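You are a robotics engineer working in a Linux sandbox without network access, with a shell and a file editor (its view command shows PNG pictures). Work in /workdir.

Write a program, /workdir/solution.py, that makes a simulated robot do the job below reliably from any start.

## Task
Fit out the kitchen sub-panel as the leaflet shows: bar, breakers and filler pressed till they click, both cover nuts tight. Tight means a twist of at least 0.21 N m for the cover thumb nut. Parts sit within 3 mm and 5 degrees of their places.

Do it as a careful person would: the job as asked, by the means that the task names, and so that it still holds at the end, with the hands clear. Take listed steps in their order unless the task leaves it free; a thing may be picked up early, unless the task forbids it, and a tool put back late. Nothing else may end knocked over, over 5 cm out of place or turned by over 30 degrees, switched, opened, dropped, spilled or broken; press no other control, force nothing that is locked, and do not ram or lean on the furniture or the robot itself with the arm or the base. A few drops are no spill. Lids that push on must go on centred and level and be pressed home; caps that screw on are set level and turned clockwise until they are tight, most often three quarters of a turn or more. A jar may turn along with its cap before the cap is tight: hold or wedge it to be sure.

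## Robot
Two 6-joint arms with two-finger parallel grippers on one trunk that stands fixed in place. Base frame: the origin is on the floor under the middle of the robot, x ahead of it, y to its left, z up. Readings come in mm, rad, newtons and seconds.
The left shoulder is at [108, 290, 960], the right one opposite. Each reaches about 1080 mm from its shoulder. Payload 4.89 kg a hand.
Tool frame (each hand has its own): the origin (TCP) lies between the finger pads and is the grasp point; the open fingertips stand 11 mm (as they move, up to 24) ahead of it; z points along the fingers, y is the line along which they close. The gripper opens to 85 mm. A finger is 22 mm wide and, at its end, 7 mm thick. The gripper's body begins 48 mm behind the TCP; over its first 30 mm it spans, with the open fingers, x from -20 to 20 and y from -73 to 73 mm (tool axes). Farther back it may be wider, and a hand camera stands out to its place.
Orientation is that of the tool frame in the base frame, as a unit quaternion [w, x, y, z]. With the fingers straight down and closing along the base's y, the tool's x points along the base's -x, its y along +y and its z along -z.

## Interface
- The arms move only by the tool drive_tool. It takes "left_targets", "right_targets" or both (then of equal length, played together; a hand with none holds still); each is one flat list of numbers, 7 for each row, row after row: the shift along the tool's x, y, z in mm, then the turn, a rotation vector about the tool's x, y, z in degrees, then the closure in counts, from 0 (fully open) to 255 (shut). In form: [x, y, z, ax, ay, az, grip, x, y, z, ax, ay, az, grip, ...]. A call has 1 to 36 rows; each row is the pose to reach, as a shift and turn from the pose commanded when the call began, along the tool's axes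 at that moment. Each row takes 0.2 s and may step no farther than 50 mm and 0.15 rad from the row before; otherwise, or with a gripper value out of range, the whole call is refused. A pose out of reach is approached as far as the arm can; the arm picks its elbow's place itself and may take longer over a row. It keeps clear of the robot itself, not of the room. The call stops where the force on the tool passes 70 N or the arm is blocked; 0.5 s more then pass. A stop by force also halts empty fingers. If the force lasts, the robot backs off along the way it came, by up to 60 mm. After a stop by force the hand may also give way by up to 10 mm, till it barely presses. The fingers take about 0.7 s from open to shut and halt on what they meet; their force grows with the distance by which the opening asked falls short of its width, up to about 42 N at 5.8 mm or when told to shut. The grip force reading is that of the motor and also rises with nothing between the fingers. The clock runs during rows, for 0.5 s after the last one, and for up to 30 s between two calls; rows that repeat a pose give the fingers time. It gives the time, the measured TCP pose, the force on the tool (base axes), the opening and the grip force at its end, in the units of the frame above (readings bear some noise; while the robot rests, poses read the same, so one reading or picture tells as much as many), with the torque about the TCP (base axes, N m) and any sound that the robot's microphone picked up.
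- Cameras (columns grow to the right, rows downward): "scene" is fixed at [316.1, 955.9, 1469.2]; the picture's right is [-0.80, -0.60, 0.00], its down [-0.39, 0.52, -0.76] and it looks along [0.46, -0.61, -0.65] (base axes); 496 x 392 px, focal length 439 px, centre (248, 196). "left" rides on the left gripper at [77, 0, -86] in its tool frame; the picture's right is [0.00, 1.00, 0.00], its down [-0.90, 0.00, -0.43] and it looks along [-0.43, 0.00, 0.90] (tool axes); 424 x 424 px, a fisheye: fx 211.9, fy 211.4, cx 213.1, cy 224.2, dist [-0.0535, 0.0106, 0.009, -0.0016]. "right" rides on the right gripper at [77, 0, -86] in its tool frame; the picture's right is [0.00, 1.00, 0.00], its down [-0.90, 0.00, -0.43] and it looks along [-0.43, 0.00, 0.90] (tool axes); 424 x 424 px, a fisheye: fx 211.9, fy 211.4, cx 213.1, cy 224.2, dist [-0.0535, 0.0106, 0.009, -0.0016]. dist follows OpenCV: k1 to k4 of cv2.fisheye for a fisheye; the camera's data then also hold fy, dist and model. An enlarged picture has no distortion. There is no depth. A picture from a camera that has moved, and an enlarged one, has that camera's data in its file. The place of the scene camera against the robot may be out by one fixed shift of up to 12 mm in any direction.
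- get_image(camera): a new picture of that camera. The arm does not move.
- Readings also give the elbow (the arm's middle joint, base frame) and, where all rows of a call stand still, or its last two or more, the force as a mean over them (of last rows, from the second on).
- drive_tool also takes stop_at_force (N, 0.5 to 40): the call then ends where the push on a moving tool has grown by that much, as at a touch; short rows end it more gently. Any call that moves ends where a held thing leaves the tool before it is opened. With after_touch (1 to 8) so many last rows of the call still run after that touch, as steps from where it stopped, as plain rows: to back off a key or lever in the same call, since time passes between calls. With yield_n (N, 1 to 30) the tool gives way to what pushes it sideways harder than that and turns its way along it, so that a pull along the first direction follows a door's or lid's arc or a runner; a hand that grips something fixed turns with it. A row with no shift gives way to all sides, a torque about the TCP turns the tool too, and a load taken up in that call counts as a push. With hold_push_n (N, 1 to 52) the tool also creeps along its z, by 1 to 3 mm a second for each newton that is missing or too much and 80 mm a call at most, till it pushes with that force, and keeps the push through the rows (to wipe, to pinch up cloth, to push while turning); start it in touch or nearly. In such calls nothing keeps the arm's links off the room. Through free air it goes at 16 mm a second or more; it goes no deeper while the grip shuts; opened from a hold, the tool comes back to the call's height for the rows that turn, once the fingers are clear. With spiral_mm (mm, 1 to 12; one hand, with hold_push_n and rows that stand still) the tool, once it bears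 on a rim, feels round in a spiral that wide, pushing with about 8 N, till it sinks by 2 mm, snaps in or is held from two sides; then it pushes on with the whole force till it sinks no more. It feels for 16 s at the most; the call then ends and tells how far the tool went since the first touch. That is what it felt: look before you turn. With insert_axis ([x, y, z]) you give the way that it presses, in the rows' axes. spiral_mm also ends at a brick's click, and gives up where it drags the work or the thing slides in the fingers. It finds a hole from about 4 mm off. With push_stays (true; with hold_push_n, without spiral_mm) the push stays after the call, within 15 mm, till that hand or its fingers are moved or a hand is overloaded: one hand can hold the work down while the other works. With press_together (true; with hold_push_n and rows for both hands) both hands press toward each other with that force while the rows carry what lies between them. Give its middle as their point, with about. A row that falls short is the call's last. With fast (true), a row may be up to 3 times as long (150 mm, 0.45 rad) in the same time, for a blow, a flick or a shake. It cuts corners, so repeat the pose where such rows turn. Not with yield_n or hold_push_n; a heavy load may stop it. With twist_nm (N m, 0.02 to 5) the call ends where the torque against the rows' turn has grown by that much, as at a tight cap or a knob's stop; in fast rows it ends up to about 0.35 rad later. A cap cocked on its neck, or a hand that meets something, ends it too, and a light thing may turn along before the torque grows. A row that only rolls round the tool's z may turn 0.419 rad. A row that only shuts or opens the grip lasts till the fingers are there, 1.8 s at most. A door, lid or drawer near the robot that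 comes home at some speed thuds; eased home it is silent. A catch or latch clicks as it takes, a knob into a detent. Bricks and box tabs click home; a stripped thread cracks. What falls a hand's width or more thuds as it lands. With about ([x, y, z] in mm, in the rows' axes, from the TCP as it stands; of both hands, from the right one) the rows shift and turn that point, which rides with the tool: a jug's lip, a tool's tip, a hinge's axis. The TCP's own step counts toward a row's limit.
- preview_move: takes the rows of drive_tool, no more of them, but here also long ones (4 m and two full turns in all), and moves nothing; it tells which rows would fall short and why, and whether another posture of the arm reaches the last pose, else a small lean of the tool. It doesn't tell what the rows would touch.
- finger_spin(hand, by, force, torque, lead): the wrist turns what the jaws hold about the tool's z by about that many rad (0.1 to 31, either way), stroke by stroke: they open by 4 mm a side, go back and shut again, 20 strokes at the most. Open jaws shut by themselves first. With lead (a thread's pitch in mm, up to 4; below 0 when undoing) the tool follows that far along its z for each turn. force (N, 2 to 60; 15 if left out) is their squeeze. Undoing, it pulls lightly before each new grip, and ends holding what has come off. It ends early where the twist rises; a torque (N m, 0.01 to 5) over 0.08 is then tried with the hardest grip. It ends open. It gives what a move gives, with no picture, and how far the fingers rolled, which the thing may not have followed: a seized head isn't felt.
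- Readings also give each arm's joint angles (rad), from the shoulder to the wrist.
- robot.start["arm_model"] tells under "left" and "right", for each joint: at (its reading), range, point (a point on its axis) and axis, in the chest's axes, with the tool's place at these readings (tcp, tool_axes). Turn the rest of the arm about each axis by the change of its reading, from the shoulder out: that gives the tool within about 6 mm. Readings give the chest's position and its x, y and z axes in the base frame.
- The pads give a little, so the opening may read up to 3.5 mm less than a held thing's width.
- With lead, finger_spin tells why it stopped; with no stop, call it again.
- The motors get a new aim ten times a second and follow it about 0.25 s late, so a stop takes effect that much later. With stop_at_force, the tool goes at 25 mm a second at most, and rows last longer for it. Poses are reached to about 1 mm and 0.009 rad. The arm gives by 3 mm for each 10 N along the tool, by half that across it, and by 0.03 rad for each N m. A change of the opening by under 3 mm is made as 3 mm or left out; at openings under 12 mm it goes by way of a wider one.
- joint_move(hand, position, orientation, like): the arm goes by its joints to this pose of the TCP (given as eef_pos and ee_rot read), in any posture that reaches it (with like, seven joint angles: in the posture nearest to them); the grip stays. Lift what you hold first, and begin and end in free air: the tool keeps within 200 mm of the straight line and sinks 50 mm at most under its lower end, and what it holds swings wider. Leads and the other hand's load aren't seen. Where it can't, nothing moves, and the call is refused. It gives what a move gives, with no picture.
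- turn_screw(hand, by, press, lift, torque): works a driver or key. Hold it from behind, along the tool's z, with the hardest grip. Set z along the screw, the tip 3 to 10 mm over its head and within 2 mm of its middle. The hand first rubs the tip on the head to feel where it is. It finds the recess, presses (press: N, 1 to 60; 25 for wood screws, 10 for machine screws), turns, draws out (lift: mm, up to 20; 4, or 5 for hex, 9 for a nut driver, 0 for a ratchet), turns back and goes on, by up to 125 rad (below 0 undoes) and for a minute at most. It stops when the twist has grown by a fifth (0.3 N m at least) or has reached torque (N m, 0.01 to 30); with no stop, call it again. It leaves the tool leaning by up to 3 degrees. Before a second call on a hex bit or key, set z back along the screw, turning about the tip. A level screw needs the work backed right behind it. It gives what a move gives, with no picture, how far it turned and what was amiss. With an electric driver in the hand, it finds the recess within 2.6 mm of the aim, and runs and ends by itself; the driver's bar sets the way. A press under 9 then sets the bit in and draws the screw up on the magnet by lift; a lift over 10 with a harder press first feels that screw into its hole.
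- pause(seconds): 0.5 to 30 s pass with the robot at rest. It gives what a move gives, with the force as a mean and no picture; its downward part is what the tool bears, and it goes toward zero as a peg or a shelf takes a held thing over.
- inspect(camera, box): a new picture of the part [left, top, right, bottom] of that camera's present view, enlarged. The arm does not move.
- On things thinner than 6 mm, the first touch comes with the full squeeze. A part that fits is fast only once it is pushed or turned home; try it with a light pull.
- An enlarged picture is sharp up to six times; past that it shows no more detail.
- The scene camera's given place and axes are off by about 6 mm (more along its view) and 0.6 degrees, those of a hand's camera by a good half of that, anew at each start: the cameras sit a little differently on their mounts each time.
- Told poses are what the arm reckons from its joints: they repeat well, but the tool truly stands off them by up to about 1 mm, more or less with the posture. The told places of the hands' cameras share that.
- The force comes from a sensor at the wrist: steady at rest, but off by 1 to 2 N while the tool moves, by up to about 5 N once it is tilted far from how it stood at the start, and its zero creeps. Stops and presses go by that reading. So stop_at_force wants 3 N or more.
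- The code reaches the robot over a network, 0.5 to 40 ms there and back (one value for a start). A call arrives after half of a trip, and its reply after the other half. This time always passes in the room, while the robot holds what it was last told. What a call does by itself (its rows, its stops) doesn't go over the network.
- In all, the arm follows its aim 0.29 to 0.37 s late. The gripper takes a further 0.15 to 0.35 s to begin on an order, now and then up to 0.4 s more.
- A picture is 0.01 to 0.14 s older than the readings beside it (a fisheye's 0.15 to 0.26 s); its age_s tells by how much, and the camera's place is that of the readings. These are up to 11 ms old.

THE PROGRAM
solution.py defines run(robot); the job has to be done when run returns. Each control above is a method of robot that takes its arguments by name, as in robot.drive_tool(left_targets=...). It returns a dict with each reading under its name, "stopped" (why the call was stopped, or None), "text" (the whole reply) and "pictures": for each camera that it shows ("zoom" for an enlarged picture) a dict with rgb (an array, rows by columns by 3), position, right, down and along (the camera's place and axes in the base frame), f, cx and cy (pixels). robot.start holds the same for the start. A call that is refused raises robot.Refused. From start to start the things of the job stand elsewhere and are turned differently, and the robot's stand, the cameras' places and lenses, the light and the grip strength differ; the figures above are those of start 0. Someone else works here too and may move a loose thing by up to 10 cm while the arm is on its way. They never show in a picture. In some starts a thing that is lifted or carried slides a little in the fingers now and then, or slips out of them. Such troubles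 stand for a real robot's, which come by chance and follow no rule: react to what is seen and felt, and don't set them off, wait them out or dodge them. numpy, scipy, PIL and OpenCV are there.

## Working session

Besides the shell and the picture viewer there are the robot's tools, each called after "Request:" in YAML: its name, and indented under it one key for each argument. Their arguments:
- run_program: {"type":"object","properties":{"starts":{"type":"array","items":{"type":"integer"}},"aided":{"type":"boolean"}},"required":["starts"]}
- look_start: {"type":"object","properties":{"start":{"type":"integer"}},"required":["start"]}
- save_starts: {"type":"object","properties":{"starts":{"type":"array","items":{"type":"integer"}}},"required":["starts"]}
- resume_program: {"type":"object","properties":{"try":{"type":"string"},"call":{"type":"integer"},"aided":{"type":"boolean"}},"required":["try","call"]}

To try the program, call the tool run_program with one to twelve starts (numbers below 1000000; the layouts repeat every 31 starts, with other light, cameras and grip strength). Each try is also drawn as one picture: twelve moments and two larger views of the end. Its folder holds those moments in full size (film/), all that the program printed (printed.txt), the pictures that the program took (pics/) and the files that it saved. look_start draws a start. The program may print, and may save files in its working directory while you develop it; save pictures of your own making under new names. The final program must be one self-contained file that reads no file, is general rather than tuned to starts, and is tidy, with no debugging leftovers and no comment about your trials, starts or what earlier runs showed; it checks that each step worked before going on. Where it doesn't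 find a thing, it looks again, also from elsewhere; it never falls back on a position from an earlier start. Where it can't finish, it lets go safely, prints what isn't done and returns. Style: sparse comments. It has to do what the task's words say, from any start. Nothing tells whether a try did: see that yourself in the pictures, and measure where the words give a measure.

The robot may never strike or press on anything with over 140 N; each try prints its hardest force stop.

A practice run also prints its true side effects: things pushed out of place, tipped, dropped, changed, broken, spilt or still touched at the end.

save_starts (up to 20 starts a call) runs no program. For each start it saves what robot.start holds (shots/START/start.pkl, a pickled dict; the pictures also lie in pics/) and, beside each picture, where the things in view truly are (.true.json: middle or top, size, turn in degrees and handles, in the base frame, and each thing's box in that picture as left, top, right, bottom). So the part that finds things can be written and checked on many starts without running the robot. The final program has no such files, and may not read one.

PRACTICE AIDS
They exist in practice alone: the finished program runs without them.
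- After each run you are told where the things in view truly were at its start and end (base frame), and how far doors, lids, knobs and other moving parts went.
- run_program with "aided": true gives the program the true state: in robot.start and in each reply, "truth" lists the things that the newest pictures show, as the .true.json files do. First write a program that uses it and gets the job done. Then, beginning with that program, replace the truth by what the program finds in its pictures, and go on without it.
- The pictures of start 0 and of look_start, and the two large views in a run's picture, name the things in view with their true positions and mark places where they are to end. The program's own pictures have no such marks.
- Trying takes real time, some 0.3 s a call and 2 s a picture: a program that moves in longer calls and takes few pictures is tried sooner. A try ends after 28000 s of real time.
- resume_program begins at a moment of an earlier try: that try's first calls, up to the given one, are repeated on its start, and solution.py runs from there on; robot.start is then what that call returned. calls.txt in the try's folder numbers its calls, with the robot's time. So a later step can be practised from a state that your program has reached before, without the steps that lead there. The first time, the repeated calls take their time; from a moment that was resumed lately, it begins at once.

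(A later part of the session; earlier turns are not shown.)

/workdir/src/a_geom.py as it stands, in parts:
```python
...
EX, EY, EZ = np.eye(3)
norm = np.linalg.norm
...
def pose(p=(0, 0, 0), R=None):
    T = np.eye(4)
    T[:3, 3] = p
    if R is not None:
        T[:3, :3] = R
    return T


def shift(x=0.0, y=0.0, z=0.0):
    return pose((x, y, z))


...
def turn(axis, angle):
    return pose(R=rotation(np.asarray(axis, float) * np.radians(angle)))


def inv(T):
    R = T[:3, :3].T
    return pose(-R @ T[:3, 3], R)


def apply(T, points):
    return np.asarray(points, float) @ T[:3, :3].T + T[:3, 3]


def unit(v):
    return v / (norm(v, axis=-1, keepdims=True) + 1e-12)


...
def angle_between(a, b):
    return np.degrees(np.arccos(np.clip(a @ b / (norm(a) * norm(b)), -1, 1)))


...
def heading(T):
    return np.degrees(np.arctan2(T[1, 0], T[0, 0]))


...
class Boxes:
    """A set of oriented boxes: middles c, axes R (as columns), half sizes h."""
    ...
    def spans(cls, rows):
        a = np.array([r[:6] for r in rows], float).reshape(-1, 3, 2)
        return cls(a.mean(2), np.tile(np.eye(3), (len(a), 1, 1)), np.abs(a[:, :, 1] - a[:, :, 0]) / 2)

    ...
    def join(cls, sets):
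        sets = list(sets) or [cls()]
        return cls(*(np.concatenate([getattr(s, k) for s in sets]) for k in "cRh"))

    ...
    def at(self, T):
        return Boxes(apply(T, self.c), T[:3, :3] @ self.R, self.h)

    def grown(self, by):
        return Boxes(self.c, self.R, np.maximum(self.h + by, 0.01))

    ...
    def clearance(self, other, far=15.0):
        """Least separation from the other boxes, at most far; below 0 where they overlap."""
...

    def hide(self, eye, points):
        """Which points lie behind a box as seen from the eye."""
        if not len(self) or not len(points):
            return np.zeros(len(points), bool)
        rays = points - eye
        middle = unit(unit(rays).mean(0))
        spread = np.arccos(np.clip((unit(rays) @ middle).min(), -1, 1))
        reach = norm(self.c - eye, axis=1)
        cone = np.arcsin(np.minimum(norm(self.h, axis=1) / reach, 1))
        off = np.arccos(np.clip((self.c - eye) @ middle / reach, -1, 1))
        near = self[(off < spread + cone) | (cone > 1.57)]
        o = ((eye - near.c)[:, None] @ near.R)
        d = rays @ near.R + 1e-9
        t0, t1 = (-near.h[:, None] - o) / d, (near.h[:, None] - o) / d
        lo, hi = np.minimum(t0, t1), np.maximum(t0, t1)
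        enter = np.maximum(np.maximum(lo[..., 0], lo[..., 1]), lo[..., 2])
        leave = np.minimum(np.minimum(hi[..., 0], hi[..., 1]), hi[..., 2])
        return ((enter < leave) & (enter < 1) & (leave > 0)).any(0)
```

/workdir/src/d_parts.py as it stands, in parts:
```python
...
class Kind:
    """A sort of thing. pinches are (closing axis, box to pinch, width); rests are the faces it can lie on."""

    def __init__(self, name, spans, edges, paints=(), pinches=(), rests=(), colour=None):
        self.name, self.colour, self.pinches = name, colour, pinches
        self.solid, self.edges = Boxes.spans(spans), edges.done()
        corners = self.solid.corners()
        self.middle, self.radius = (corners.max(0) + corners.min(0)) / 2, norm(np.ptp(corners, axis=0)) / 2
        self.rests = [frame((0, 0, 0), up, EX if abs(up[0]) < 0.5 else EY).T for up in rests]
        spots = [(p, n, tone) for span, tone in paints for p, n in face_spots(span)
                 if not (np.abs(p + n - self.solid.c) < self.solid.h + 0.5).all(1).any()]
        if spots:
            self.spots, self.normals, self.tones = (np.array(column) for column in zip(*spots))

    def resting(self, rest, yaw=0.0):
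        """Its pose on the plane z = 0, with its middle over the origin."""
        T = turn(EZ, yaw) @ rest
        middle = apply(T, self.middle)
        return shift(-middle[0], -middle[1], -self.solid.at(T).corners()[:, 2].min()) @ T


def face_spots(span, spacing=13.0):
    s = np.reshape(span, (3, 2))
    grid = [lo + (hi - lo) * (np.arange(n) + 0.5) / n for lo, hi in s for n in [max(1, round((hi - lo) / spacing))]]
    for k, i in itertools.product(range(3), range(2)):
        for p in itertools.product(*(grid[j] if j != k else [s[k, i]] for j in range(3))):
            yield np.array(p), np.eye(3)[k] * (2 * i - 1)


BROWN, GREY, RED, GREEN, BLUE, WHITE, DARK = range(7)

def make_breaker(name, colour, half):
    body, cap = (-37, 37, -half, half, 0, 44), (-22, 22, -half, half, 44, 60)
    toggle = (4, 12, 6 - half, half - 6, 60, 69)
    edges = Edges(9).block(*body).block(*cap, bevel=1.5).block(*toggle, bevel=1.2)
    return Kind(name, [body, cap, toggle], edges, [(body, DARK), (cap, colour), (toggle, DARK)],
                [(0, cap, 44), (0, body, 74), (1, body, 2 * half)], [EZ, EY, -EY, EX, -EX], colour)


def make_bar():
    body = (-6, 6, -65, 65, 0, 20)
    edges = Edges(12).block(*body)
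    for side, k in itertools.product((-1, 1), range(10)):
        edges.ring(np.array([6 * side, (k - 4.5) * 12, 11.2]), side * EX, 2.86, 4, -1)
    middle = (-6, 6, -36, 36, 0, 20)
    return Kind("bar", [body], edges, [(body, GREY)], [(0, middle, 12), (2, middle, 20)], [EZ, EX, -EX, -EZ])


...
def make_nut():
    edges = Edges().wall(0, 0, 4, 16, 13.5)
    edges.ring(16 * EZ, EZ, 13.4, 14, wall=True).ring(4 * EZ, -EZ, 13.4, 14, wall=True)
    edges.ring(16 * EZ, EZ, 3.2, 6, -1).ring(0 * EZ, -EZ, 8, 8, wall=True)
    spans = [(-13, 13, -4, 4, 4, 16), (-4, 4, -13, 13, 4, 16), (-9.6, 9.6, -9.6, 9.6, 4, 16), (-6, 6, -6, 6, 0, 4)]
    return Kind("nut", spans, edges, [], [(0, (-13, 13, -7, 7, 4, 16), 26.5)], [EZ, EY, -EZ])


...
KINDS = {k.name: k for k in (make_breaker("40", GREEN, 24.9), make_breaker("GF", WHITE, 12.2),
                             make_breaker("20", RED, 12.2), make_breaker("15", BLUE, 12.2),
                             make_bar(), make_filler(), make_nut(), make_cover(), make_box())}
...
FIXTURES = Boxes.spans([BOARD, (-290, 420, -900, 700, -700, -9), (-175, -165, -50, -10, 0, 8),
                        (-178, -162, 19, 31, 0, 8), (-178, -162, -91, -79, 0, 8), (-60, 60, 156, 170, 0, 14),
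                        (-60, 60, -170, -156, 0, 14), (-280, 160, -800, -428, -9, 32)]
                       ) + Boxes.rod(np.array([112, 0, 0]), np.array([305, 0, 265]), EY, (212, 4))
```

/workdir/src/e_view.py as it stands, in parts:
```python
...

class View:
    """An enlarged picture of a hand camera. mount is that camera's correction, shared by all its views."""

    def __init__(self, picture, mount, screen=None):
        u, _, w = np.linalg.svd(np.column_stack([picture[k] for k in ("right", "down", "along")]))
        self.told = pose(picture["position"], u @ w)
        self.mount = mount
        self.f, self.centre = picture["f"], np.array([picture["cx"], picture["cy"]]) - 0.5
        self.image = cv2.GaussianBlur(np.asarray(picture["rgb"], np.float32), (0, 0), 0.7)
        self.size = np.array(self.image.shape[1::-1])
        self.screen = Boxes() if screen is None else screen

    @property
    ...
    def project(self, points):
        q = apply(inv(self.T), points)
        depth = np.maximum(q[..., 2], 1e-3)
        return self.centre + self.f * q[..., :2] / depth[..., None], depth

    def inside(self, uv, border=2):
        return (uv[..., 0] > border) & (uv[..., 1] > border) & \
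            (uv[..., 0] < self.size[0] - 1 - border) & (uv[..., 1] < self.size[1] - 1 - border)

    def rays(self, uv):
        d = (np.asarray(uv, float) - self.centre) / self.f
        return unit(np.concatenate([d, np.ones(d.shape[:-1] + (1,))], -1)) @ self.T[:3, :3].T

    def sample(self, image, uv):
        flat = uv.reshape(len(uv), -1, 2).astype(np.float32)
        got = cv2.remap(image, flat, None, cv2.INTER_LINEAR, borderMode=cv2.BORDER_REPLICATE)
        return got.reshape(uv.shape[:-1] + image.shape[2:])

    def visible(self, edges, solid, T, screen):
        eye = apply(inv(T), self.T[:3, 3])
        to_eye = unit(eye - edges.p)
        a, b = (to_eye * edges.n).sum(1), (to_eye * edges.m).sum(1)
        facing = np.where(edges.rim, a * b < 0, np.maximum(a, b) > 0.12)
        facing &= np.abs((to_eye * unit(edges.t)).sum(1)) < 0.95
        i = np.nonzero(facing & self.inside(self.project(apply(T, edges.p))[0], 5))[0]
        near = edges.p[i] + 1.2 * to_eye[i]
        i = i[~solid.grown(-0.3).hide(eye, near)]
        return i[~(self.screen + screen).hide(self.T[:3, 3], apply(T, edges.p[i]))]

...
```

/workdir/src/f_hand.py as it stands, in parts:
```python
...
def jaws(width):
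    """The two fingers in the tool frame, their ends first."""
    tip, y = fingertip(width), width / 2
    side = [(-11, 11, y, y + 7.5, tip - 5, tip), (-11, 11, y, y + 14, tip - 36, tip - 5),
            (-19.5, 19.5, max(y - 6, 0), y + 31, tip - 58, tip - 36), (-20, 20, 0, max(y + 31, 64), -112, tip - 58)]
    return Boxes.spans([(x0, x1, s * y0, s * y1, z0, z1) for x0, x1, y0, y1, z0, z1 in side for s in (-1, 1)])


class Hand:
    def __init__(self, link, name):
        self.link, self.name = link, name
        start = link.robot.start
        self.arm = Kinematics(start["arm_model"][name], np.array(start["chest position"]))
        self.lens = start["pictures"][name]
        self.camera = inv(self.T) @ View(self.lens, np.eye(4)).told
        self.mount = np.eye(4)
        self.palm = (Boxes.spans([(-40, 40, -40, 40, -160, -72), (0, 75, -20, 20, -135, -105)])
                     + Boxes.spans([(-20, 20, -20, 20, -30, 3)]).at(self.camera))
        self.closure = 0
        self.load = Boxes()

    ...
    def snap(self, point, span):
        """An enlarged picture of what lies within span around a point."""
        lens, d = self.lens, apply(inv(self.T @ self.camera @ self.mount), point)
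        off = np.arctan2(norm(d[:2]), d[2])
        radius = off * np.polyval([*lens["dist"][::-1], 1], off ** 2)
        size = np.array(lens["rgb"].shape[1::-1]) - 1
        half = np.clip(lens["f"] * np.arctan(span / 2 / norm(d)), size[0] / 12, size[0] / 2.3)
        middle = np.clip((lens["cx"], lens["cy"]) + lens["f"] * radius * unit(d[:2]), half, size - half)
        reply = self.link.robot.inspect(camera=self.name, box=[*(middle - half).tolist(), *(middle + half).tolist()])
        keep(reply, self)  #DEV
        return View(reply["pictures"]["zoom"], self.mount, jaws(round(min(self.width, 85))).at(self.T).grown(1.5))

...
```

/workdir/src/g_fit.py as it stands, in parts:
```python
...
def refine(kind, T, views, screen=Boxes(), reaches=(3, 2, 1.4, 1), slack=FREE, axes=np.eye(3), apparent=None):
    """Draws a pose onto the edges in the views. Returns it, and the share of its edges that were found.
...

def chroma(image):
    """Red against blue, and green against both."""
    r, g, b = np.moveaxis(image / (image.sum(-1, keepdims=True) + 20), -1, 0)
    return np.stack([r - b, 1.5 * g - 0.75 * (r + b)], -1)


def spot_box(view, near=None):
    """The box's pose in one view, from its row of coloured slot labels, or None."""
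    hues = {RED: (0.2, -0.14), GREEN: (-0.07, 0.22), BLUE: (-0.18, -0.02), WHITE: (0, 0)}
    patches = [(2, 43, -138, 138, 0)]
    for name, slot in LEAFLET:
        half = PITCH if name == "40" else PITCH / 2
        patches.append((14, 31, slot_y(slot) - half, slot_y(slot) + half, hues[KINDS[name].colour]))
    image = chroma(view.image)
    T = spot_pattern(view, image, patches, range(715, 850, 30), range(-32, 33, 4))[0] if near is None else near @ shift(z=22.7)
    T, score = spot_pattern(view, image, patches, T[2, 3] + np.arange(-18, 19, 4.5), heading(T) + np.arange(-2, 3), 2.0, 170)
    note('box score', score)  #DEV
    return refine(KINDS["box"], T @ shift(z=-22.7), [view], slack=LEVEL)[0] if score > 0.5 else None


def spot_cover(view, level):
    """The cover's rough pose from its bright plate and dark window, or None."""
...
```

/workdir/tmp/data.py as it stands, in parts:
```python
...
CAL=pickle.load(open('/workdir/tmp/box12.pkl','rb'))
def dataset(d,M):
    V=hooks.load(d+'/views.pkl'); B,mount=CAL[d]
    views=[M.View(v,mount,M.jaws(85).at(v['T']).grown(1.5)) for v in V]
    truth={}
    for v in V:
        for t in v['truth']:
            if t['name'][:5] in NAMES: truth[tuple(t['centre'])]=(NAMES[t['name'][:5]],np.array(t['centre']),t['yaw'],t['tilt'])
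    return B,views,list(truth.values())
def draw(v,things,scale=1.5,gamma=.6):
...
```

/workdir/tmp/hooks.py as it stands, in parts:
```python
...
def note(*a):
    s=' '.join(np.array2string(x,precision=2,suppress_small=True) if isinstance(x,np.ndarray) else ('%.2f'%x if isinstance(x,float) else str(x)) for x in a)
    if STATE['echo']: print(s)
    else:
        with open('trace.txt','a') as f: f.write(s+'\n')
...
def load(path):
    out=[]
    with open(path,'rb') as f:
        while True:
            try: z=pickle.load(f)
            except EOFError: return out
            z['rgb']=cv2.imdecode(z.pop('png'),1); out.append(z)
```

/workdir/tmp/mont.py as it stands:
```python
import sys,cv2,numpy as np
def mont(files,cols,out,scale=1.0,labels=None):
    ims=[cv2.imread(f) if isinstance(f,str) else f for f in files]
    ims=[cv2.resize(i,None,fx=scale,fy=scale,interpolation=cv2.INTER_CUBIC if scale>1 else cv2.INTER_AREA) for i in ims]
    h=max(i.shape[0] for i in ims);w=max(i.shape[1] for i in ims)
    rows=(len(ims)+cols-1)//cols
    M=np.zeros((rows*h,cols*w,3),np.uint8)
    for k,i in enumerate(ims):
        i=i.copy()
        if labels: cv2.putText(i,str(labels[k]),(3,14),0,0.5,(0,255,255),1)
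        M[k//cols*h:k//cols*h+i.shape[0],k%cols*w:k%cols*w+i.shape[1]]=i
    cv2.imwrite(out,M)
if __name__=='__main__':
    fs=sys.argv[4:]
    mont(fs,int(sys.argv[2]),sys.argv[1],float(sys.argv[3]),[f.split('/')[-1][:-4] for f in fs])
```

```bash
cd /workdir; python3 - <<'E'
s=open('src/a_geom.py').read()
i=s.index('    def hide(self')
s=s[:i]+'''    def cast(self, eye, rays):
        """For each ray from the eye: after how many of its lengths it meets a box (inf for never), and which."""
        if not len(self) or not len(rays):
            return np.full(len(rays), np.inf), np.zeros(len(rays), int)
        middle = unit(unit(rays).mean(0))
        spread = np.arccos(np.clip((unit(rays) @ middle).min(), -1, 1))
        reach = norm(self.c - eye, axis=1)
        cone = np.arcsin(np.minimum(norm(self.h, axis=1) / reach, 1))
        off = np.arccos(np.clip((self.c - eye) @ middle / reach, -1, 1))
        index = np.nonzero((off < spread + cone) | (cone > 1.57) | (off == off.min()))[0]
        near = self[index]
        o = (eye - near.c)[:, None] @ near.R
        d = rays @ near.R + 1e-9
        t0, t1 = (-near.h[:, None] - o) / d, (near.h[:, None] - o) / d
        lo, hi = np.minimum(t0, t1), np.maximum(t0, t1)
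        enter = np.maximum(np.maximum(lo[..., 0], lo[..., 1]), lo[..., 2])
        leave = np.minimum(np.minimum(hi[..., 0], hi[..., 1]), hi[..., 2])
        enter = np.where((enter < leave) & (leave > 0), enter, np.inf)
        return enter.min(0), index[enter.argmin(0)]

    def hide(self, eye, points):
        return self.cast(eye, points - eye)[0] < 1


'''
open('src/a_geom.py','w').write(s)

s=open('src/g_fit.py').read()
i=s.index('def chroma('); j=s.index('def spot_box')
ch=s[i:j]; s=s[:i]+s[j:]
open('src/g_fit.py','w').write(s)

s=open('src/e_view.py').read()
s=s.replace('''class View:
    """An enlarged picture of a hand camera. mount is that camera's correction, shared by all its views."""

    def __init__(self, picture, mount, screen=None):''',ch+'''def ramp(value, zero, one):
    return np.clip((value - zero) / (one - zero), 0, 1)


class View:
    """An enlarged picture of a hand camera.

    mount (the camera's correction) and grey (how it shows the floor of the box) are shared by all its views.
    screen holds the fingers.
    """

    def __init__(self, picture, mount, grey=None, screen=Boxes()):''')
s=s.replace("        self.mount = mount\n","        self.mount, self.grey, self.screen = mount, grey, screen\n").replace("        self.screen = Boxes() if screen is None else screen\n","")
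s=s.replace('''    def visible(self, edges''','''    @functools.cached_property
    def tones(self):
        """How much each pixel looks like each tone, from 0 to 255."""
        image = cv2.GaussianBlur(self.image, (0, 0), 0.8) * (45 / self.grey).astype(np.float32)
        (warm, green), level = np.moveaxis(chroma(image), 2, 0), image.mean(2)
        neutral = ramp(np.hypot(warm, green), 0.11, 0.05)
        tones = {GREY: neutral, WHITE: neutral * ramp(level, 55, 90), DARK: neutral * ramp(level, 120, 75),
                 RED: ramp(-green, 0.1, 0.2) * ramp(warm, 0.1, 0.25), GREEN: ramp(green, 0.06, 0.16),
                 BLUE: ramp(-warm, 0.1, 0.2)}
        return (255 * np.array([tones[t] for t in sorted(tones)])).astype(np.uint8)

    @functools.cached_property
    def contours(self):
        """For eight directions, each pixel's distance to the next edge that runs that way, in quarter pixels."""
        image = cv2.GaussianBlur(self.image, (0, 0), 1.0) * (45 / self.grey).astype(np.float32)
        cues = np.dstack([np.log(image.mean(2) + 15), 2.5 * chroma(image)])
        dx, dy = (cv2.Sobel(cues, -1, *d) * 125 for d in ((1, 0), (0, 1)))
        best = (dx * dx + dy * dy).argmax(2)[..., None]
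        dx, dy = (np.take_along_axis(d, best, 2)[..., 0] for d in (dx, dy))
        edge = cv2.Canny(dx.astype(np.int16), dy.astype(np.int16), 18, 36, L2gradient=True) > 0
        way = np.arctan2(dx, -dy) * 8 / np.pi
        far = [cv2.distanceTransform(1 - (edge & (np.abs((way - k + 4) % 8 - 4) < 1)).astype(np.uint8), cv2.DIST_L2, 3)
               for k in range(8)]
        return np.minimum(4 * np.array(far), 255).astype(np.uint8)

    def pixels(self, uv):
        """Rows and columns next to picture points."""
        return tuple(np.clip(uv[..., k] + 0.5, 0, self.size[k] - 1).astype(np.intp) for k in (1, 0))

    def visible(self, edges''')
s=s.replace("uv[..., 1] > border) & \\\n            (uv[..., 0] < self.size[0] - 1 - border) & (uv[..., 1] < self.size[1] - 1 - border)","uv[..., 1] > border) & \\\n            (uv[..., 0] < self.size[0] - 1 - border) & (uv[..., 1] < self.size[1] - 1 - border)")
open('src/e_view.py','w').write(s)

s=open('src/f_hand.py').read()
s=s.replace("        self.mount = np.eye(4)\n","        self.mount, self.grey = np.eye(4), np.full(3, 45.0)\n")
s=s.replace('View(reply["pictures"]["zoom"], self.mount, jaws','View(reply["pictures"]["zoom"], self.mount, self.grey, jaws')
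open('src/f_hand.py','w').write(s)

s=open('src/d_parts.py').read()
s=s.replace("BROWN, GREY, RED, GREEN, BLUE, WHITE, DARK = range(7)","GREY, WHITE, DARK, RED, GREEN, BLUE = range(6)")
s=s.replace('''    def __init__(self, name, spans, edges, paints=(), pinches=(), rests=(), colour=None):
        self.name, self.colour, self.pinches = name, colour, pinches''','''    def __init__(self, name, spans, edges, paints=(), pinches=(), rests=(), twins=()):
        self.name, self.pinches, self.twins = name, pinches, twins''')
s=s.replace('''        if spots:
            self.spots, self.normals, self.tones = (np.array(column) for column in zip(*spots))''','''        if spots:
            self.spots, self.normals, self.tones = (np.array(column) for column in zip(*spots))
            self.mark, self.colour = np.reshape(paints[0][0], (3, 2)).mean(1), paints[0][1]''')
s=s.replace('''"""A sort of thing. pinches are (closing axis, box to pinch, width); rests are the faces it can lie on."""''','''"""A sort of thing.

    paints are (box, tone), the most telling first; pinches are (closing axis, box to pinch, width);
    rests are the directions that can point up; twins are turns after which it looks much the same.
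    """''')
s=s.replace("[(body, DARK), (cap, colour), (toggle, DARK)]","[(cap, colour), (body, DARK), (toggle, DARK)]").replace("[EZ, EY, -EY, EX, -EX], colour)","[EZ, EY, -EY, EX, -EX], [turn(EZ, 180)])")
s=s.replace("[EZ, EX, -EX, -EZ])","[EZ, EX, -EZ],\n                [shift(z=10) @ turn(EY, a) @ shift(z=-10) for a in range(30, 360, 30)])")
s=s.replace('''    return Kind("nut", spans, edges, [], [(0, (-13, 13, -7, 7, 4, 16), 26.5)], [EZ, EY, -EZ])''','''    return Kind("nut", spans, edges, [(spans[2], DARK)], [(0, (-13, 13, -7, 7, 4, 16), 26.5)], [EZ, EY, -EZ],
                [shift(z=20) @ turn(EX, 180)])''')
s=s.replace("def face_spots(span, spacing=13.0):","def face_spots(span):").replace('''    grid = [lo + (hi - lo) * (np.arange(n) + 0.5) / n for lo, hi in s for n in [max(1, round((hi - lo) / spacing))]]''','''    grid = [lo + (hi - lo) * (np.arange(n) + 0.5) / n for lo, hi in s for n in [int(np.sqrt((hi - lo) / 2.8) + 0.1)]]''')
open('src/d_parts.py','w').write(s)
E
cat > src/h_find.py <<'E'
from g_fit import *  #DEV
# ---------------------------------------------------------------- finding loose parts

class Thing:
    def __init__(self, kind, T):
        self.kind, self.T = kind, T

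    @property
    def solid(self):
        return self.kind.solid.at(self.T)

    @property
    def middle(self):
        return apply(self.T, self.kind.middle)

    @property
    def tilt(self):
        return angle_between(self.T[:3, 2], EZ)


def hints(kind, views, points, known):
    """For each point, how much the views agree that it has the kind's telling tone; known begins with board and table."""
    total, count = np.zeros((2, len(points)))
    for view in views:
        uv, depth = view.project(points)
        i = np.nonzero(view.inside(uv))[0]
        if not len(i):
            continue
        rows, columns = view.pixels(uv[i])
        size = int(7 * view.f / np.median(depth[i])) | 1
        tone = cv2.blur(view.tones[kind.colour], (size, size))[rows, columns] / 255
        grid = np.stack(np.meshgrid(*(np.arange(3, n + 3, 6) for n in view.size)), -1)
        far, what = (a.reshape(grid.shape[:2])[rows // 6, columns // 6]
                     for a in (known + view.screen).cast(view.T[:3, 3], view.rays(grid.reshape(-1, 2))))
        free = norm(points[i] - view.T[:3, 3], axis=1) < far - 2
        if kind.colour < RED:
            tone = np.where(what <= (kind.colour == DARK), tone, np.minimum(tone, 0.4))
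        total[i] += free * np.log(0.1 + tone)
        count[i] += free
    return np.where(count >= 2, np.exp((total - 0.7) / (count + 0.7)), 0)


def judge(kind, R, p, views, blur):
    """Rates many poses at once, by edges within about blur and by tones."""
    edges, i = kind.edges, np.arange(len(kind.edges.p))[::1 + len(kind.edges.p) // 100]
    points = np.vstack([edges.p[i], kind.spots]).astype(np.float32)
    sums = np.zeros((4, len(p)))
    for view in views:
        C = inv(view.T)
        turned, placed = (C[:3, :3] @ R).astype(np.float32), apply(C, p).astype(np.float32)
        eye = -(placed[:, None] @ turned)[:, 0]
        X, t = points @ turned.transpose(0, 2, 1) + placed[:, None], edges.t[i].astype(np.float32) @ turned.transpose(0, 2, 1)
        flat = X[..., :2] / X[..., 2:]
        uv = flat * view.f + view.centre.astype(np.float32)
        inside, (rows, columns), n = view.inside(uv), view.pixels(uv), len(i)
        a, b, c = ((eye @ normal.T - (at * normal).sum(1)) / placed[:, 2:] for at, normal in
                   ((edges.p[i], edges.n[i]), (edges.p[i], edges.m[i]), (kind.spots, kind.normals)))
        seen = inside[:, :n] & np.where(edges.rim[i], a * b < 0, np.maximum(a, b) > 0.12)
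        along = t[..., :2] - flat[:, :n] * t[..., 2:]
        way = np.rint(np.arctan2(along[..., 1], along[..., 0]) * (8 / np.pi)).astype(np.intp) % 8
        off = view.contours[way, rows[:, :n], columns[:, :n]] * placed[:, 2:] / (4 * view.f * blur)
        weight = inside[:, n:] * np.maximum(c, 0) * np.where(kind.tones == kind.colour, 2, 1)
        sums += ((seen / (1 + off * off)).sum(1), seen.sum(1),
                 (weight * view.tones[kind.tones, rows[:, n:], columns[:, n:]]).sum(1) / 255, weight.sum(1))
    return sums[0] / (sums[1] + 5) + 0.7 * sums[2] / (sums[3] + 3)


def rate(kind, T, views, screen, reaches=(3, 2, 1.4, 1), **limits):
    """The fitted pose and a grade from 0 to 1, by its edges and its tones."""
    T, share = refine(kind, T, views, screen, reaches, **limits)
    spots, agree = apply(T, kind.spots), np.zeros((2, 2))
    for view in views:
        eye, uv = view.T[:3, 3], view.project(spots)[0]
        seen = view.inside(uv) & ((unit(eye - spots) * (kind.normals @ T[:3, :3].T)).sum(1) > 0.25)
        seen &= ~(kind.solid.at(T).grown(-0.5) + screen + view.screen).hide(eye, spots)
        tone = view.tones[(kind.tones, *view.pixels(uv))] / 255
        agree += [(tone[m].sum(), m.sum()) for m in (seen, seen & (kind.tones == kind.colour))]
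    return T, share * min(1, (agree[:, 0] / (agree[:, 1] + 1)).min() / 0.7)


def best_twin(kind, T, views, screen):
    fits = [rate(kind, T @ twin, views, screen) for twin in (np.eye(4), *kind.twins)]
    return max(fits, key=lambda fit: fit[1])


def hunt(kind, near, views, known, tumbled=False):
    """The pose that fits best with the kind's mark near a point, and its grade."""
    views = [v for v in views if v.inside(v.project(near)[0], 10)]
    clear = [v for v in views if not (known + v.screen).hide(v.T[:3, 3], near[None])[0]]
    clear = sorted(clear, key=lambda v: norm(v.T[:3, 3] - near) / v.f * (1 + norm(v.project(near)[0] - v.centre) / 300))[:4]
    if len(clear) < 2:
        return None, 0.0
    rng = np.random.default_rng(1)
    count = 1800
    rests = np.array(kind.rests)[rng.integers(len(kind.rests), size=count), :3, :3]
    R = Rotation.from_rotvec(np.outer(rng.uniform(0, 2 * np.pi, count), EZ)).as_matrix() @ rests
    if tumbled:
        R = Rotation.from_quat(rng.normal(size=(count, 4))).as_matrix()
    mark = near + rng.normal(size=(count, 3)) * np.maximum(np.abs(R @ (kind.solid.h[0] * (kind.name == "bar"))) / 2, 3)
    for keep, blur, spread in ((60, 5, 3.5), (40, 4, 2.5), (24, 3, 1.6), (12, 2, 1), (3, 1.5, 0)):
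        order = np.argsort(-judge(kind, R, mark - R @ kind.mark, clear, blur))[:600]
        R, mark = R[order], mark[order]
        apart = np.abs(mark[:, None] - mark).max(2) + 20 * (3 - np.einsum("aij,bij->ab", R, R)) ** 2 ** -1 * 0
        chosen = []
        for n in range(len(R)):
            if len(chosen) < keep and all(norm(mark[n] - mark[m]) + 25 * norm(R[n] - R[m]) > 8 for m in chosen):
                chosen.append(n)
        R, mark = R[chosen], mark[chosen]
        if spread:
            parent = np.arange(900) % len(R)
            noise = rng.normal(size=(900, 6)) * spread * (np.arange(900) >= len(R))[:, None] * rng.uniform(0.3, 1.2, (900, 1))
            R, mark = Rotation.from_rotvec(noise[:, :3] / min(kind.radius, 35) * 1.5).as_matrix() @ R[parent], mark[parent] + noise[:, 3:]
    screen = known.grown(-1)
    T, grade = max((rate(kind, pose(m - r @ kind.mark, r), views, screen) for r, m in zip(R, mark)), key=lambda fit: fit[1])
    return best_twin(kind, T, views, screen) if grade > 0.25 else (T, grade)


E
sed -i '/apart = np.abs(mark/d' src/h_find.py
python3 - <<'E'
s=open('/workdir/tmp/data.py').read()
s=s.replace("    views=[M.View(v,mount,M.jaws(85)","    grey=np.zeros(3);views=[M.View(v,mount,grey,M.jaws(85)")
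s=s.replace("    truth={}\n","""    P=M.apply(B,np.array([(x,y,10) for x in np.linspace(-55,-35,5) for y in np.linspace(-110,110,20)]))
    grey[:]=np.median(views[1].sample(views[1].image,views[1].project(P)[0][None])[0],0)
    truth={}\n""")
open('/workdir/tmp/data.py','w').write(s)
E
cat > tmp/t3.py <<'E'
from data import *
import h_find as M
from h_find import *
ims=[]
for d in [sorted(CAL)[i] for i in (3,4,8)]:
    B,views,truth=dataset(d,M)
    v=views[14];t=v.tones
    ims+=[draw(v,[],1),cv2.cvtColor(t[GREY],cv2.COLOR_GRAY2BGR),np.dstack([t[BLUE]|t[WHITE],t[GREEN]|t[WHITE],t[RED]|t[WHITE]]),cv2.cvtColor(((v.contours.min(0)==0)*255).astype(np.uint8),cv2.COLOR_GRAY2BGR)]
mont(ims,4,'/workdir/tmp/m.png')
E
cd tmp; python3 t3.py
```

```text
(no output)
```

View /workdir/tmp/m.png

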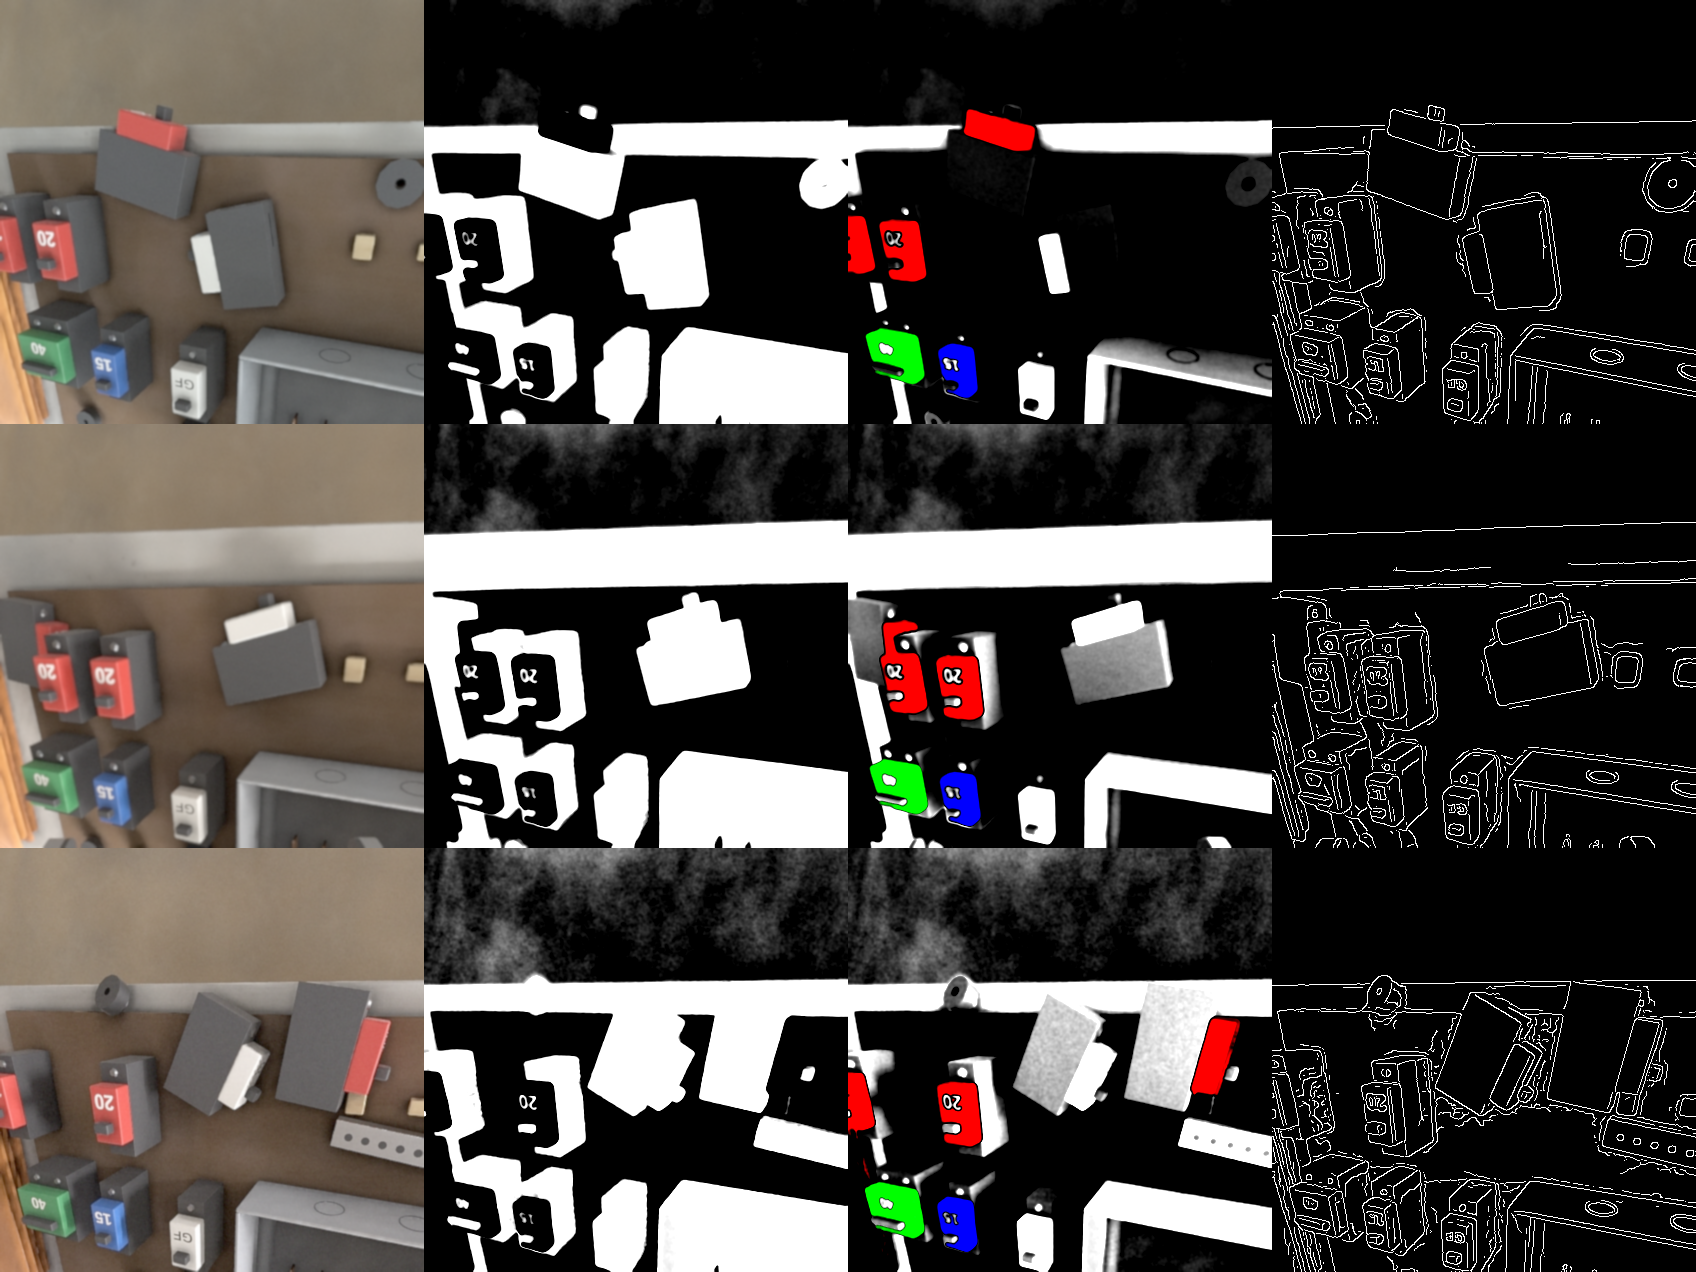

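```bash
cd /workdir; python3 - <<'E'
s=open('src/e_view.py').read()
s=s.replace("(45 / self.grey)","(40 / self.grey)").replace("ramp(level, 55, 90)","ramp(level, 62, 100)").replace("ramp(level, 120, 75)","ramp(level, 130, 80)").replace("18, 36, L2","24, 48, L2")
s=s.replace("grey (how it shows the floor of the box)","grey (how it shows a grey as dark as the board)")
open('src/e_view.py','w').write(s)
s=open('src/g_fit.py').read()
s+='''def measure_grey(view, box):
    """The colour of the box's grey floor at the brightness of the board."""
    def colours(xs):
        uv = view.project(apply(box, [(x, y, 0) for x in xs for y in range(-120, 121, 8)]))[0]
        return view.sample(view.image, uv[None])[0][view.inside(uv)]

    grey, board = np.median(colours(range(-55, -30, 5)), 0), colours(range(-220, -110, 8))
    brown = chroma(board * 40 / grey)[:, 0] > 0.1
    return grey * (np.median(board[brown].mean(1)) / grey.mean() if brown.sum() > 30 else 1)


'''
open('src/g_fit.py','w').write(s)
s=open('tmp/data.py').read()
i=s.index("    P=M.apply");j=s.index("    truth={}")
s=s[:i]+"    grey[:]=M.measure_grey(views[0],B)\n"+s[j:]
open('tmp/data.py','w').write(s)
s=open('src/h_find.py').read()
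s+='''def plausible(thing, known):
    """Whether a thing rests on something without being inside it."""
    return -3.5 < thing.solid.clearance(known) < 3.5


def recognise(kind, count, views, points, known, tumbled=False):
    """Up to count things of a kind whose marks lie among the points."""
    found, strength = [], hints(kind, views, points, known)
    for _ in range(count + 7):
        k = strength.argmax()
        if len(found) == count or strength[k] < 0.3:
            break
        near = norm(points - points[k], axis=1)
        seed = np.average(points[near < 12], 0, strength[near < 12] ** 4)
        T, grade = hunt(kind, seed, views, known, tumbled)
        note('  hunt', kind.name, seed.round(), float(strength[k]), float(grade), '' if T is None else Thing(kind, T).solid.clearance(known))  #DEV
        strength[near < 18] = 0
        if grade > GOOD and plausible(Thing(kind, T), known):
            found.append(Thing(kind, T))
            known = known + found[-1].solid
            strength[norm(points - apply(T, kind.mark), axis=1) < 28] = 0
    return found


'''
s=s.replace("class Thing:","GOOD = 0.5\n\n\nclass Thing:")
open('src/h_find.py','w').write(s)
E
cat > tmp/t_find.py <<'E'
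from data import *
import h_find as M
from h_find import *
sel=[a for a in sys.argv[1:] if a!='v']; hooks.STATE['echo']='v' in sys.argv
if 'v' not in sys.argv: M.note=lambda *a:0
for d in sorted(CAL):
    if sel and d[-2:] not in sel: continue
    B,views,truth=dataset(d,M); t0=time.time()
    C=refine(KINDS['cover'],spot_cover(views[-1],B[2,3]+15),views[-2:],reaches=(6,5,4,3,2,1.5,1,1))[0] if 0 else B@shift(-46,293,12)@turn(EZ,90)
    known=FIXTURES.at(B)+KINDS['box'].solid.at(B)+KINDS['cover'].solid.at(C)
    pts=apply(B,np.array(list(itertools.product(range(-270,230,6),range(-430,200,6),(4,12,20,28,52)))))
    things=[]
    for name,n in (('40',1),('20',3),('15',2),('GF',2),('bar',1),('filler',1),('nut',2)):
        f=recognise(KINDS[name],n,views[7:25],pts,known); things+=f; known=known+Boxes.join([t.solid for t in f])
    s=[]
    for name,c,yaw,tilt in truth:
        m=[t for t in things if t.kind.name==name and norm(t.middle-c)<6]
        if not m: s.append('MISS %s %s t%d'%(name,c,tilt)); continue
        t=m[0]; g=rate(t.kind,t.T,views[7:25],Boxes.join([o.solid for o in things if o is not t])+KINDS['box'].solid.at(B),(1,))[1]
        bad=abs(t.tilt-tilt)>3 or norm(t.middle-c)>3.5 or (tilt==0 and name[0] in '124G' and abs((heading(t.T)-yaw-90+180)%360-180)>3)
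        s.append('%s:%.2f'%(name,g)+('!t%d/%d h%d d%.1f'%(t.tilt,tilt,heading(t.T)-yaw-90,norm(t.middle-c)) if bad else ''))
    print(d[-2:],'%.0fs'%(time.time()-t0),len(things),' '.join(s),flush=True)
    pickle.dump([(t.kind.name,t.T) for t in things],open('/workdir/tmp/found%s.pkl'%d[-2:],'wb'))
E
cd tmp; python3 t_find.py 31 v
```

```text
  hunt 40 [799.   7. 778.] 1.01 0.48 -22.34
  hunt 40 [790.  24. 805.] 1.01 0.45 -7.04
  hunt 40 [789. -14. 805.] 1.00 0.37 -5.64
  hunt 40 [782.   5. 805.] 0.99 0.37 -17.98
  hunt 40 [818.  -1. 777.] 0.96 0.42 -19.25
  hunt 40 [818.  24. 805.] 0.91 0.43 -6.10
  hunt 40 [800. -10. 772.] 0.86 0.43 -32.03
  hunt 40 [875. 437. 780.] 0.80 0.00 
  hunt 20 [645. 162. 773.] 1.01 0.87 -0.44
  hunt 20 [699.  -8. 805.] 0.95 0.85 0.64
  hunt 20 [670. 286. 805.] 0.90 0.86 0.87
  hunt 15 [698.  32. 774.] 1.02 0.83 0.13
  hunt 15 [785.  85. 805.] 0.98 0.82 0.73
  hunt GF [701. 154. 774.] 1.02 0.80 0.06
  hunt GF [732. 445. 764.] 0.98 0.51 -45.59
  hunt GF [673. 450. 764.] 0.98 0.46 -38.25
  hunt GF [696. 443. 765.] 0.98 0.44 -40.23
  hunt GF [648. 452. 764.] 0.97 0.48 -25.00
  hunt GF [790. 155. 805.] 0.93 0.83 0.53
  hunt bar [769.  24. 777.] 1.01 0.43 -18.52
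  hunt bar [831.  23. 760.] 1.00 0.34 -14.50
  hunt bar [904.   7. 772.] 1.00 0.18 -3.77
  hunt bar [915.  -0. 759.] 1.00 0.29 -11.61
  hunt bar [643. 448. 764.] 0.98 0.93 0.42
  hunt filler [769.  24. 777.] 1.01 0.50 5.23
  hunt filler [831.  23. 760.] 1.00 0.44 -17.49
  hunt filler [904.   7. 772.] 1.00 0.27 -16.48
  hunt filler [915.  -0. 759.] 1.00 0.34 -13.41
  hunt filler [837.  24. 779.] 0.98 0.31 9.35
  hunt filler [1003.  108.  766.] 0.96 0.42 2.78
  hunt filler [1019.  109.  760.] 0.96 0.47 -2.20
  hunt filler [765.   5. 778.] 0.94 0.54 4.72
  hunt nut [769.  24. 777.] 1.01 0.53 4.35
  hunt nut [905.   6. 766.] 0.99 0.87 -0.08
  hunt nut [836.  24. 777.] 0.98 0.43 6.87
  hunt nut [623. 222. 760.] 0.94 0.52 -15.66
  hunt nut [622. 132. 759.] 0.94 0.58 -13.81
  hunt nut [765.   5. 778.] 0.94 0.54 4.21
  hunt nut [1005.  108.  761.] 0.91 0.90 -0.45
31 27s 10 MISS 40 [804.   5. 788.] t0 GF:0.83 20:0.86 15:0.83 GF:0.83 20:0.87 20:0.85 15:0.83 bar:0.93 nut:0.89!t3/0 h-94 d1.3 MISS filler [693. 521. 769.] t0 nut:0.85
```

```bash
cd /workdir; python3 - <<'E'
s=open('src/h_find.py').read()
s=s.replace("GOOD = 0.5","GOOD = 0.64")
i=s.index("    rests = np.array(kind.rests)[rng"); j=s.index("    for keep, blur, spread")
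s=s[:i]+'''    rests = np.array([kind.resting(rest) for rest in kind.rests])[rng.integers(len(kind.rests), size=count)]
    R = Rotation.from_rotvec(np.outer(rng.uniform(0, 2 * np.pi, count), EZ)).as_matrix() @ rests[:, :3, :3]
    mark = near + (R @ (rng.uniform(-0.6, 0.6, (count, 3, 1)) * kind.mark_size[:, None]))[..., 0] + rng.normal(size=(count, 3)) * 2
    if tumbled:
        R = Rotation.from_quat(rng.normal(size=(count, 4))).as_matrix()
    else:
        floor = near[2] - min(known.cast(near, -EZ[None])[0][0], 70)
        mark[:, 2] = floor + rests[:, 2, :3] @ kind.mark + rests[:, 2, 3] + rng.uniform(-4, 8, count).clip(0)
'''+s[j:]
s=s.replace('''        near = norm(points - points[k], axis=1)
        seed = np.average(points[near < 12], 0, strength[near < 12] ** 4)
''','''        seed = points[k]
        for _ in range(3):
            near = norm((points - seed) * (1, 1, 0.4), axis=1) < 22
            seed = np.average(points[near], 0, strength[near] ** 4)
''').replace("        strength[near < 18] = 0\n","        strength[near] = strength[k] = 0\n")
s=s.replace("(known + view.screen).cast(view.T[:3, 3], view.rays(grid","(known + view.screen).grown(2).cast(view.T[:3, 3], view.rays(grid").replace("< far - 2","< far + 1")
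s=s.replace("norm(points - apply(T, kind.mark), axis=1) < 28","norm((points - apply(T, kind.mark)) * (1, 1, 0.4), axis=1) < 26")
open('src/h_find.py','w').write(s)
s=open('src/d_parts.py').read()
s=s.replace("            self.mark, self.colour = np.reshape(paints[0][0], (3, 2)).mean(1), paints[0][1]","            telling, self.colour = Boxes.spans([paints[0][0]]), paints[0][1]\n            self.mark, self.mark_size = telling.c[0], telling.h[0]")
open('src/d_parts.py','w').write(s)
E
cd tmp; (python3 t_find.py 31 32 35 40 48 49 & python3 t_find.py 52 53 54 56 60 61; wait)
```

```text
31 19s 12 40:0.86 GF:0.82 20:0.86 15:0.83 GF:0.83 20:0.86 20:0.85 15:0.83 bar:0.93 nut:0.89!t3/0 h-97 d1.2 filler:0.74 nut:0.85
52 23s 10 40:0.87 MISS GF [624. 303. 766.] t90 20:0.87 15:0.82 GF:0.82 20:0.86 20:0.86 15:0.80 bar:0.76 nut:0.84 MISS filler [711. 493. 766.] t90 nut:0.83
32 17s 12 40:0.79 GF:0.80 20:0.83 15:0.79 GF:0.76 20:0.82 20:0.80 15:0.84 bar:0.89 nut:0.81 filler:0.83 nut:0.86
53 15s 12 40:0.87 GF:0.86 20:0.88 15:0.87 GF:0.88 20:0.88 20:0.89 15:0.87 bar:0.91 nut:0.85 filler:0.85 nut:0.82
35 17s 12 40:0.89 GF:0.89 20:0.90 15:0.91 GF:0.89 20:0.91 20:0.92 15:0.78!t3/0 h0 d1.4 MISS bar [691. 326. 768.] t85 nut:0.90 filler:0.85 nut:0.87
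54 16s 12 40:0.82 GF:0.83 20:0.85 15:0.82 GF:0.77 20:0.85 20:0.84 15:0.83 bar:0.89 nut:0.84 filler:0.81 nut:0.84
40 16s 12 40:0.85 GF:0.76 20:0.84 15:0.83 GF:0.81 20:0.83 20:0.86 15:0.82 bar:0.72!t73/55 h2 d2.6 nut:0.82 filler:0.68 nut:0.84
56 15s 12 40:0.87 GF:0.85 20:0.89 15:0.87 GF:0.59 20:0.87 20:0.88 15:0.87 bar:0.91 nut:0.85!t3/0 h59 d0.8 filler:0.84 nut:0.85
48 16s 12 40:0.82 GF:0.80 20:0.79 15:0.81 GF:0.74 20:0.81 20:0.79 15:0.76 MISS bar [671. 408. 764.] t118 nut:0.82 filler:0.68 nut:0.81
60 17s 12 40:0.85 GF:0.82 20:0.84 15:0.83 GF:0.79 20:0.85 20:0.84 15:0.82 MISS bar [651. 378. 763.] t60 nut:0.82!t3/0 h-163 d0.6 filler:0.84 nut:0.77
49 15s 12 40:0.85 GF:0.84 20:0.84 15:0.82 GF:0.81 20:0.85 20:0.77 15:0.80 bar:0.87 nut:0.86 filler:0.87 nut:0.87
61 23s 11 40:0.88 MISS GF [629. 122. 767.] t75 20:0.88 15:0.87 GF:0.80 20:0.87 20:0.88 15:0.87 bar:0.90 nut:0.86 filler:0.85 nut:0.87
```

```bash
cd /workdir/tmp; cat > t4.py <<'E'
from data import *
import h_find as M
from h_find import *
ims=[]
for a in sys.argv[1:]:
    n,name=a.split(':'); d='/workdir/runs/012_start'+n
    B,views,truth=dataset(d,M); F=[(KINDS[k],T) for k,T in pickle.load(open('found%s.pkl'%n,'rb')) if k==name]
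    c=[t[1] for t in truth if t[0]==name][0]
    print(n,c,[(apply(T,k.middle).round(1),round(angle_between(T[:3,2],EZ))) for k,T in F])
    vs=sorted(views[7:25],key=lambda v:norm(v.project(c)[0]-v.centre))[:3]
    for v in vs:
        u=np.clip(v.project(c)[0].astype(int),95,424-95)
        ims.append(draw(v,F,2.6,.8)[int((u[1]-95)*2.6):int((u[1]+95)*2.6),int((u[0]-95)*2.6):int((u[0]+95)*2.6)])
mont(ims,3,'m.png')
E
python3 t4.py 35:bar 40:bar 48:bar 52:bar; python3 t_find.py 52 61 v | grep -E "GF|filler"
```

```text
35 [691. 326. 768.] [(array([682.8, 334.8, 768.9]), 84)]
40 [705. 409. 764.] [(array([707.2, 408.2, 762.8]), 74)]
48 [671. 408. 764.] [(array([669.9, 396. , 762.2]), 114)]
52 [676. 316. 772.] [(array([675.4, 314.4, 771.2]), 1)]
  hunt GF [708. 498. 772.] 0.92 0.29 -8.22
  hunt GF [787. 145. 801.] 0.89 0.83 0.68
  hunt GF [1026.  134.  783.] 0.83 0.37 -19.32
  hunt GF [1059.  139.  777.] 0.83 0.30 -17.85
  hunt GF [1073.  128.  805.] 0.83 0.30 -7.83
  hunt GF [675. 280. 776.] 0.80 0.49 -3.56
  hunt GF [676. 343. 776.] 0.80 0.45 -6.04
  hunt GF [675. 372. 777.] 0.75 0.28 -8.64
  hunt GF [988. 134. 779.] 0.73 0.00 
  hunt filler [638. 283. 770.] 1.01 0.36 -0.17
  hunt filler [638. 319. 769.] 1.00 0.40 -1.80
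  hunt filler [618. 340. 771.] 1.00 0.46 -1.37
  hunt filler [649. 264. 772.] 1.00 0.40 1.49
  hunt filler [658. 313. 771.] 1.00 0.48 -15.98
  hunt filler [900. -10. 767.] 1.00 0.28 -12.73
  hunt filler [900.  55. 766.] 1.00 0.30 -1.50
  hunt filler [654. 334. 770.] 0.96 0.47 0.42
52 26s 10 40:0.87 MISS GF [624. 303. 766.] t90 20:0.87 15:0.82 GF:0.82 20:0.86 20:0.86 15:0.80 bar:0.76 nut:0.84 MISS filler [711. 493. 766.] t90 nut:0.83
  hunt GF [644. 136. 770.] 1.02 0.89 -3.98
  hunt GF [665. 373. 768.] 0.99 0.36 -22.79
  hunt GF [650. 396. 768.] 0.98 0.31 -14.55
  hunt GF [650. 114. 774.] 0.96 0.89 -3.99
  hunt GF [701. 308. 773.] 0.96 0.30 -5.97
  hunt GF [676. 486. 772.] 0.93 0.26 -6.47
  hunt GF [798. 159. 801.] 0.91 0.82 0.21
  hunt GF [682. 343. 771.] 0.90 0.29 -15.12
  hunt GF [1019.  149.  778.] 0.83 0.51 -34.82
  hunt filler [644. 130. 769.] 1.02 0.49 -0.09
  hunt filler [641. 100. 770.] 1.01 0.51 3.35
  hunt filler [911.  70. 767.] 1.00 0.42 -5.81
  hunt filler [661. 114. 775.] 0.99 0.49 -4.94
  hunt filler [911.   5. 767.] 0.98 0.42 -6.72
  hunt filler [678. 478. 768.] 0.98 0.86 0.22
61 27s 11 40:0.88 MISS GF [629. 122. 767.] t75 20:0.88 15:0.87 GF:0.80 20:0.87 20:0.88 15:0.87 bar:0.90 nut:0.86 filler:0.85 nut:0.87
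```

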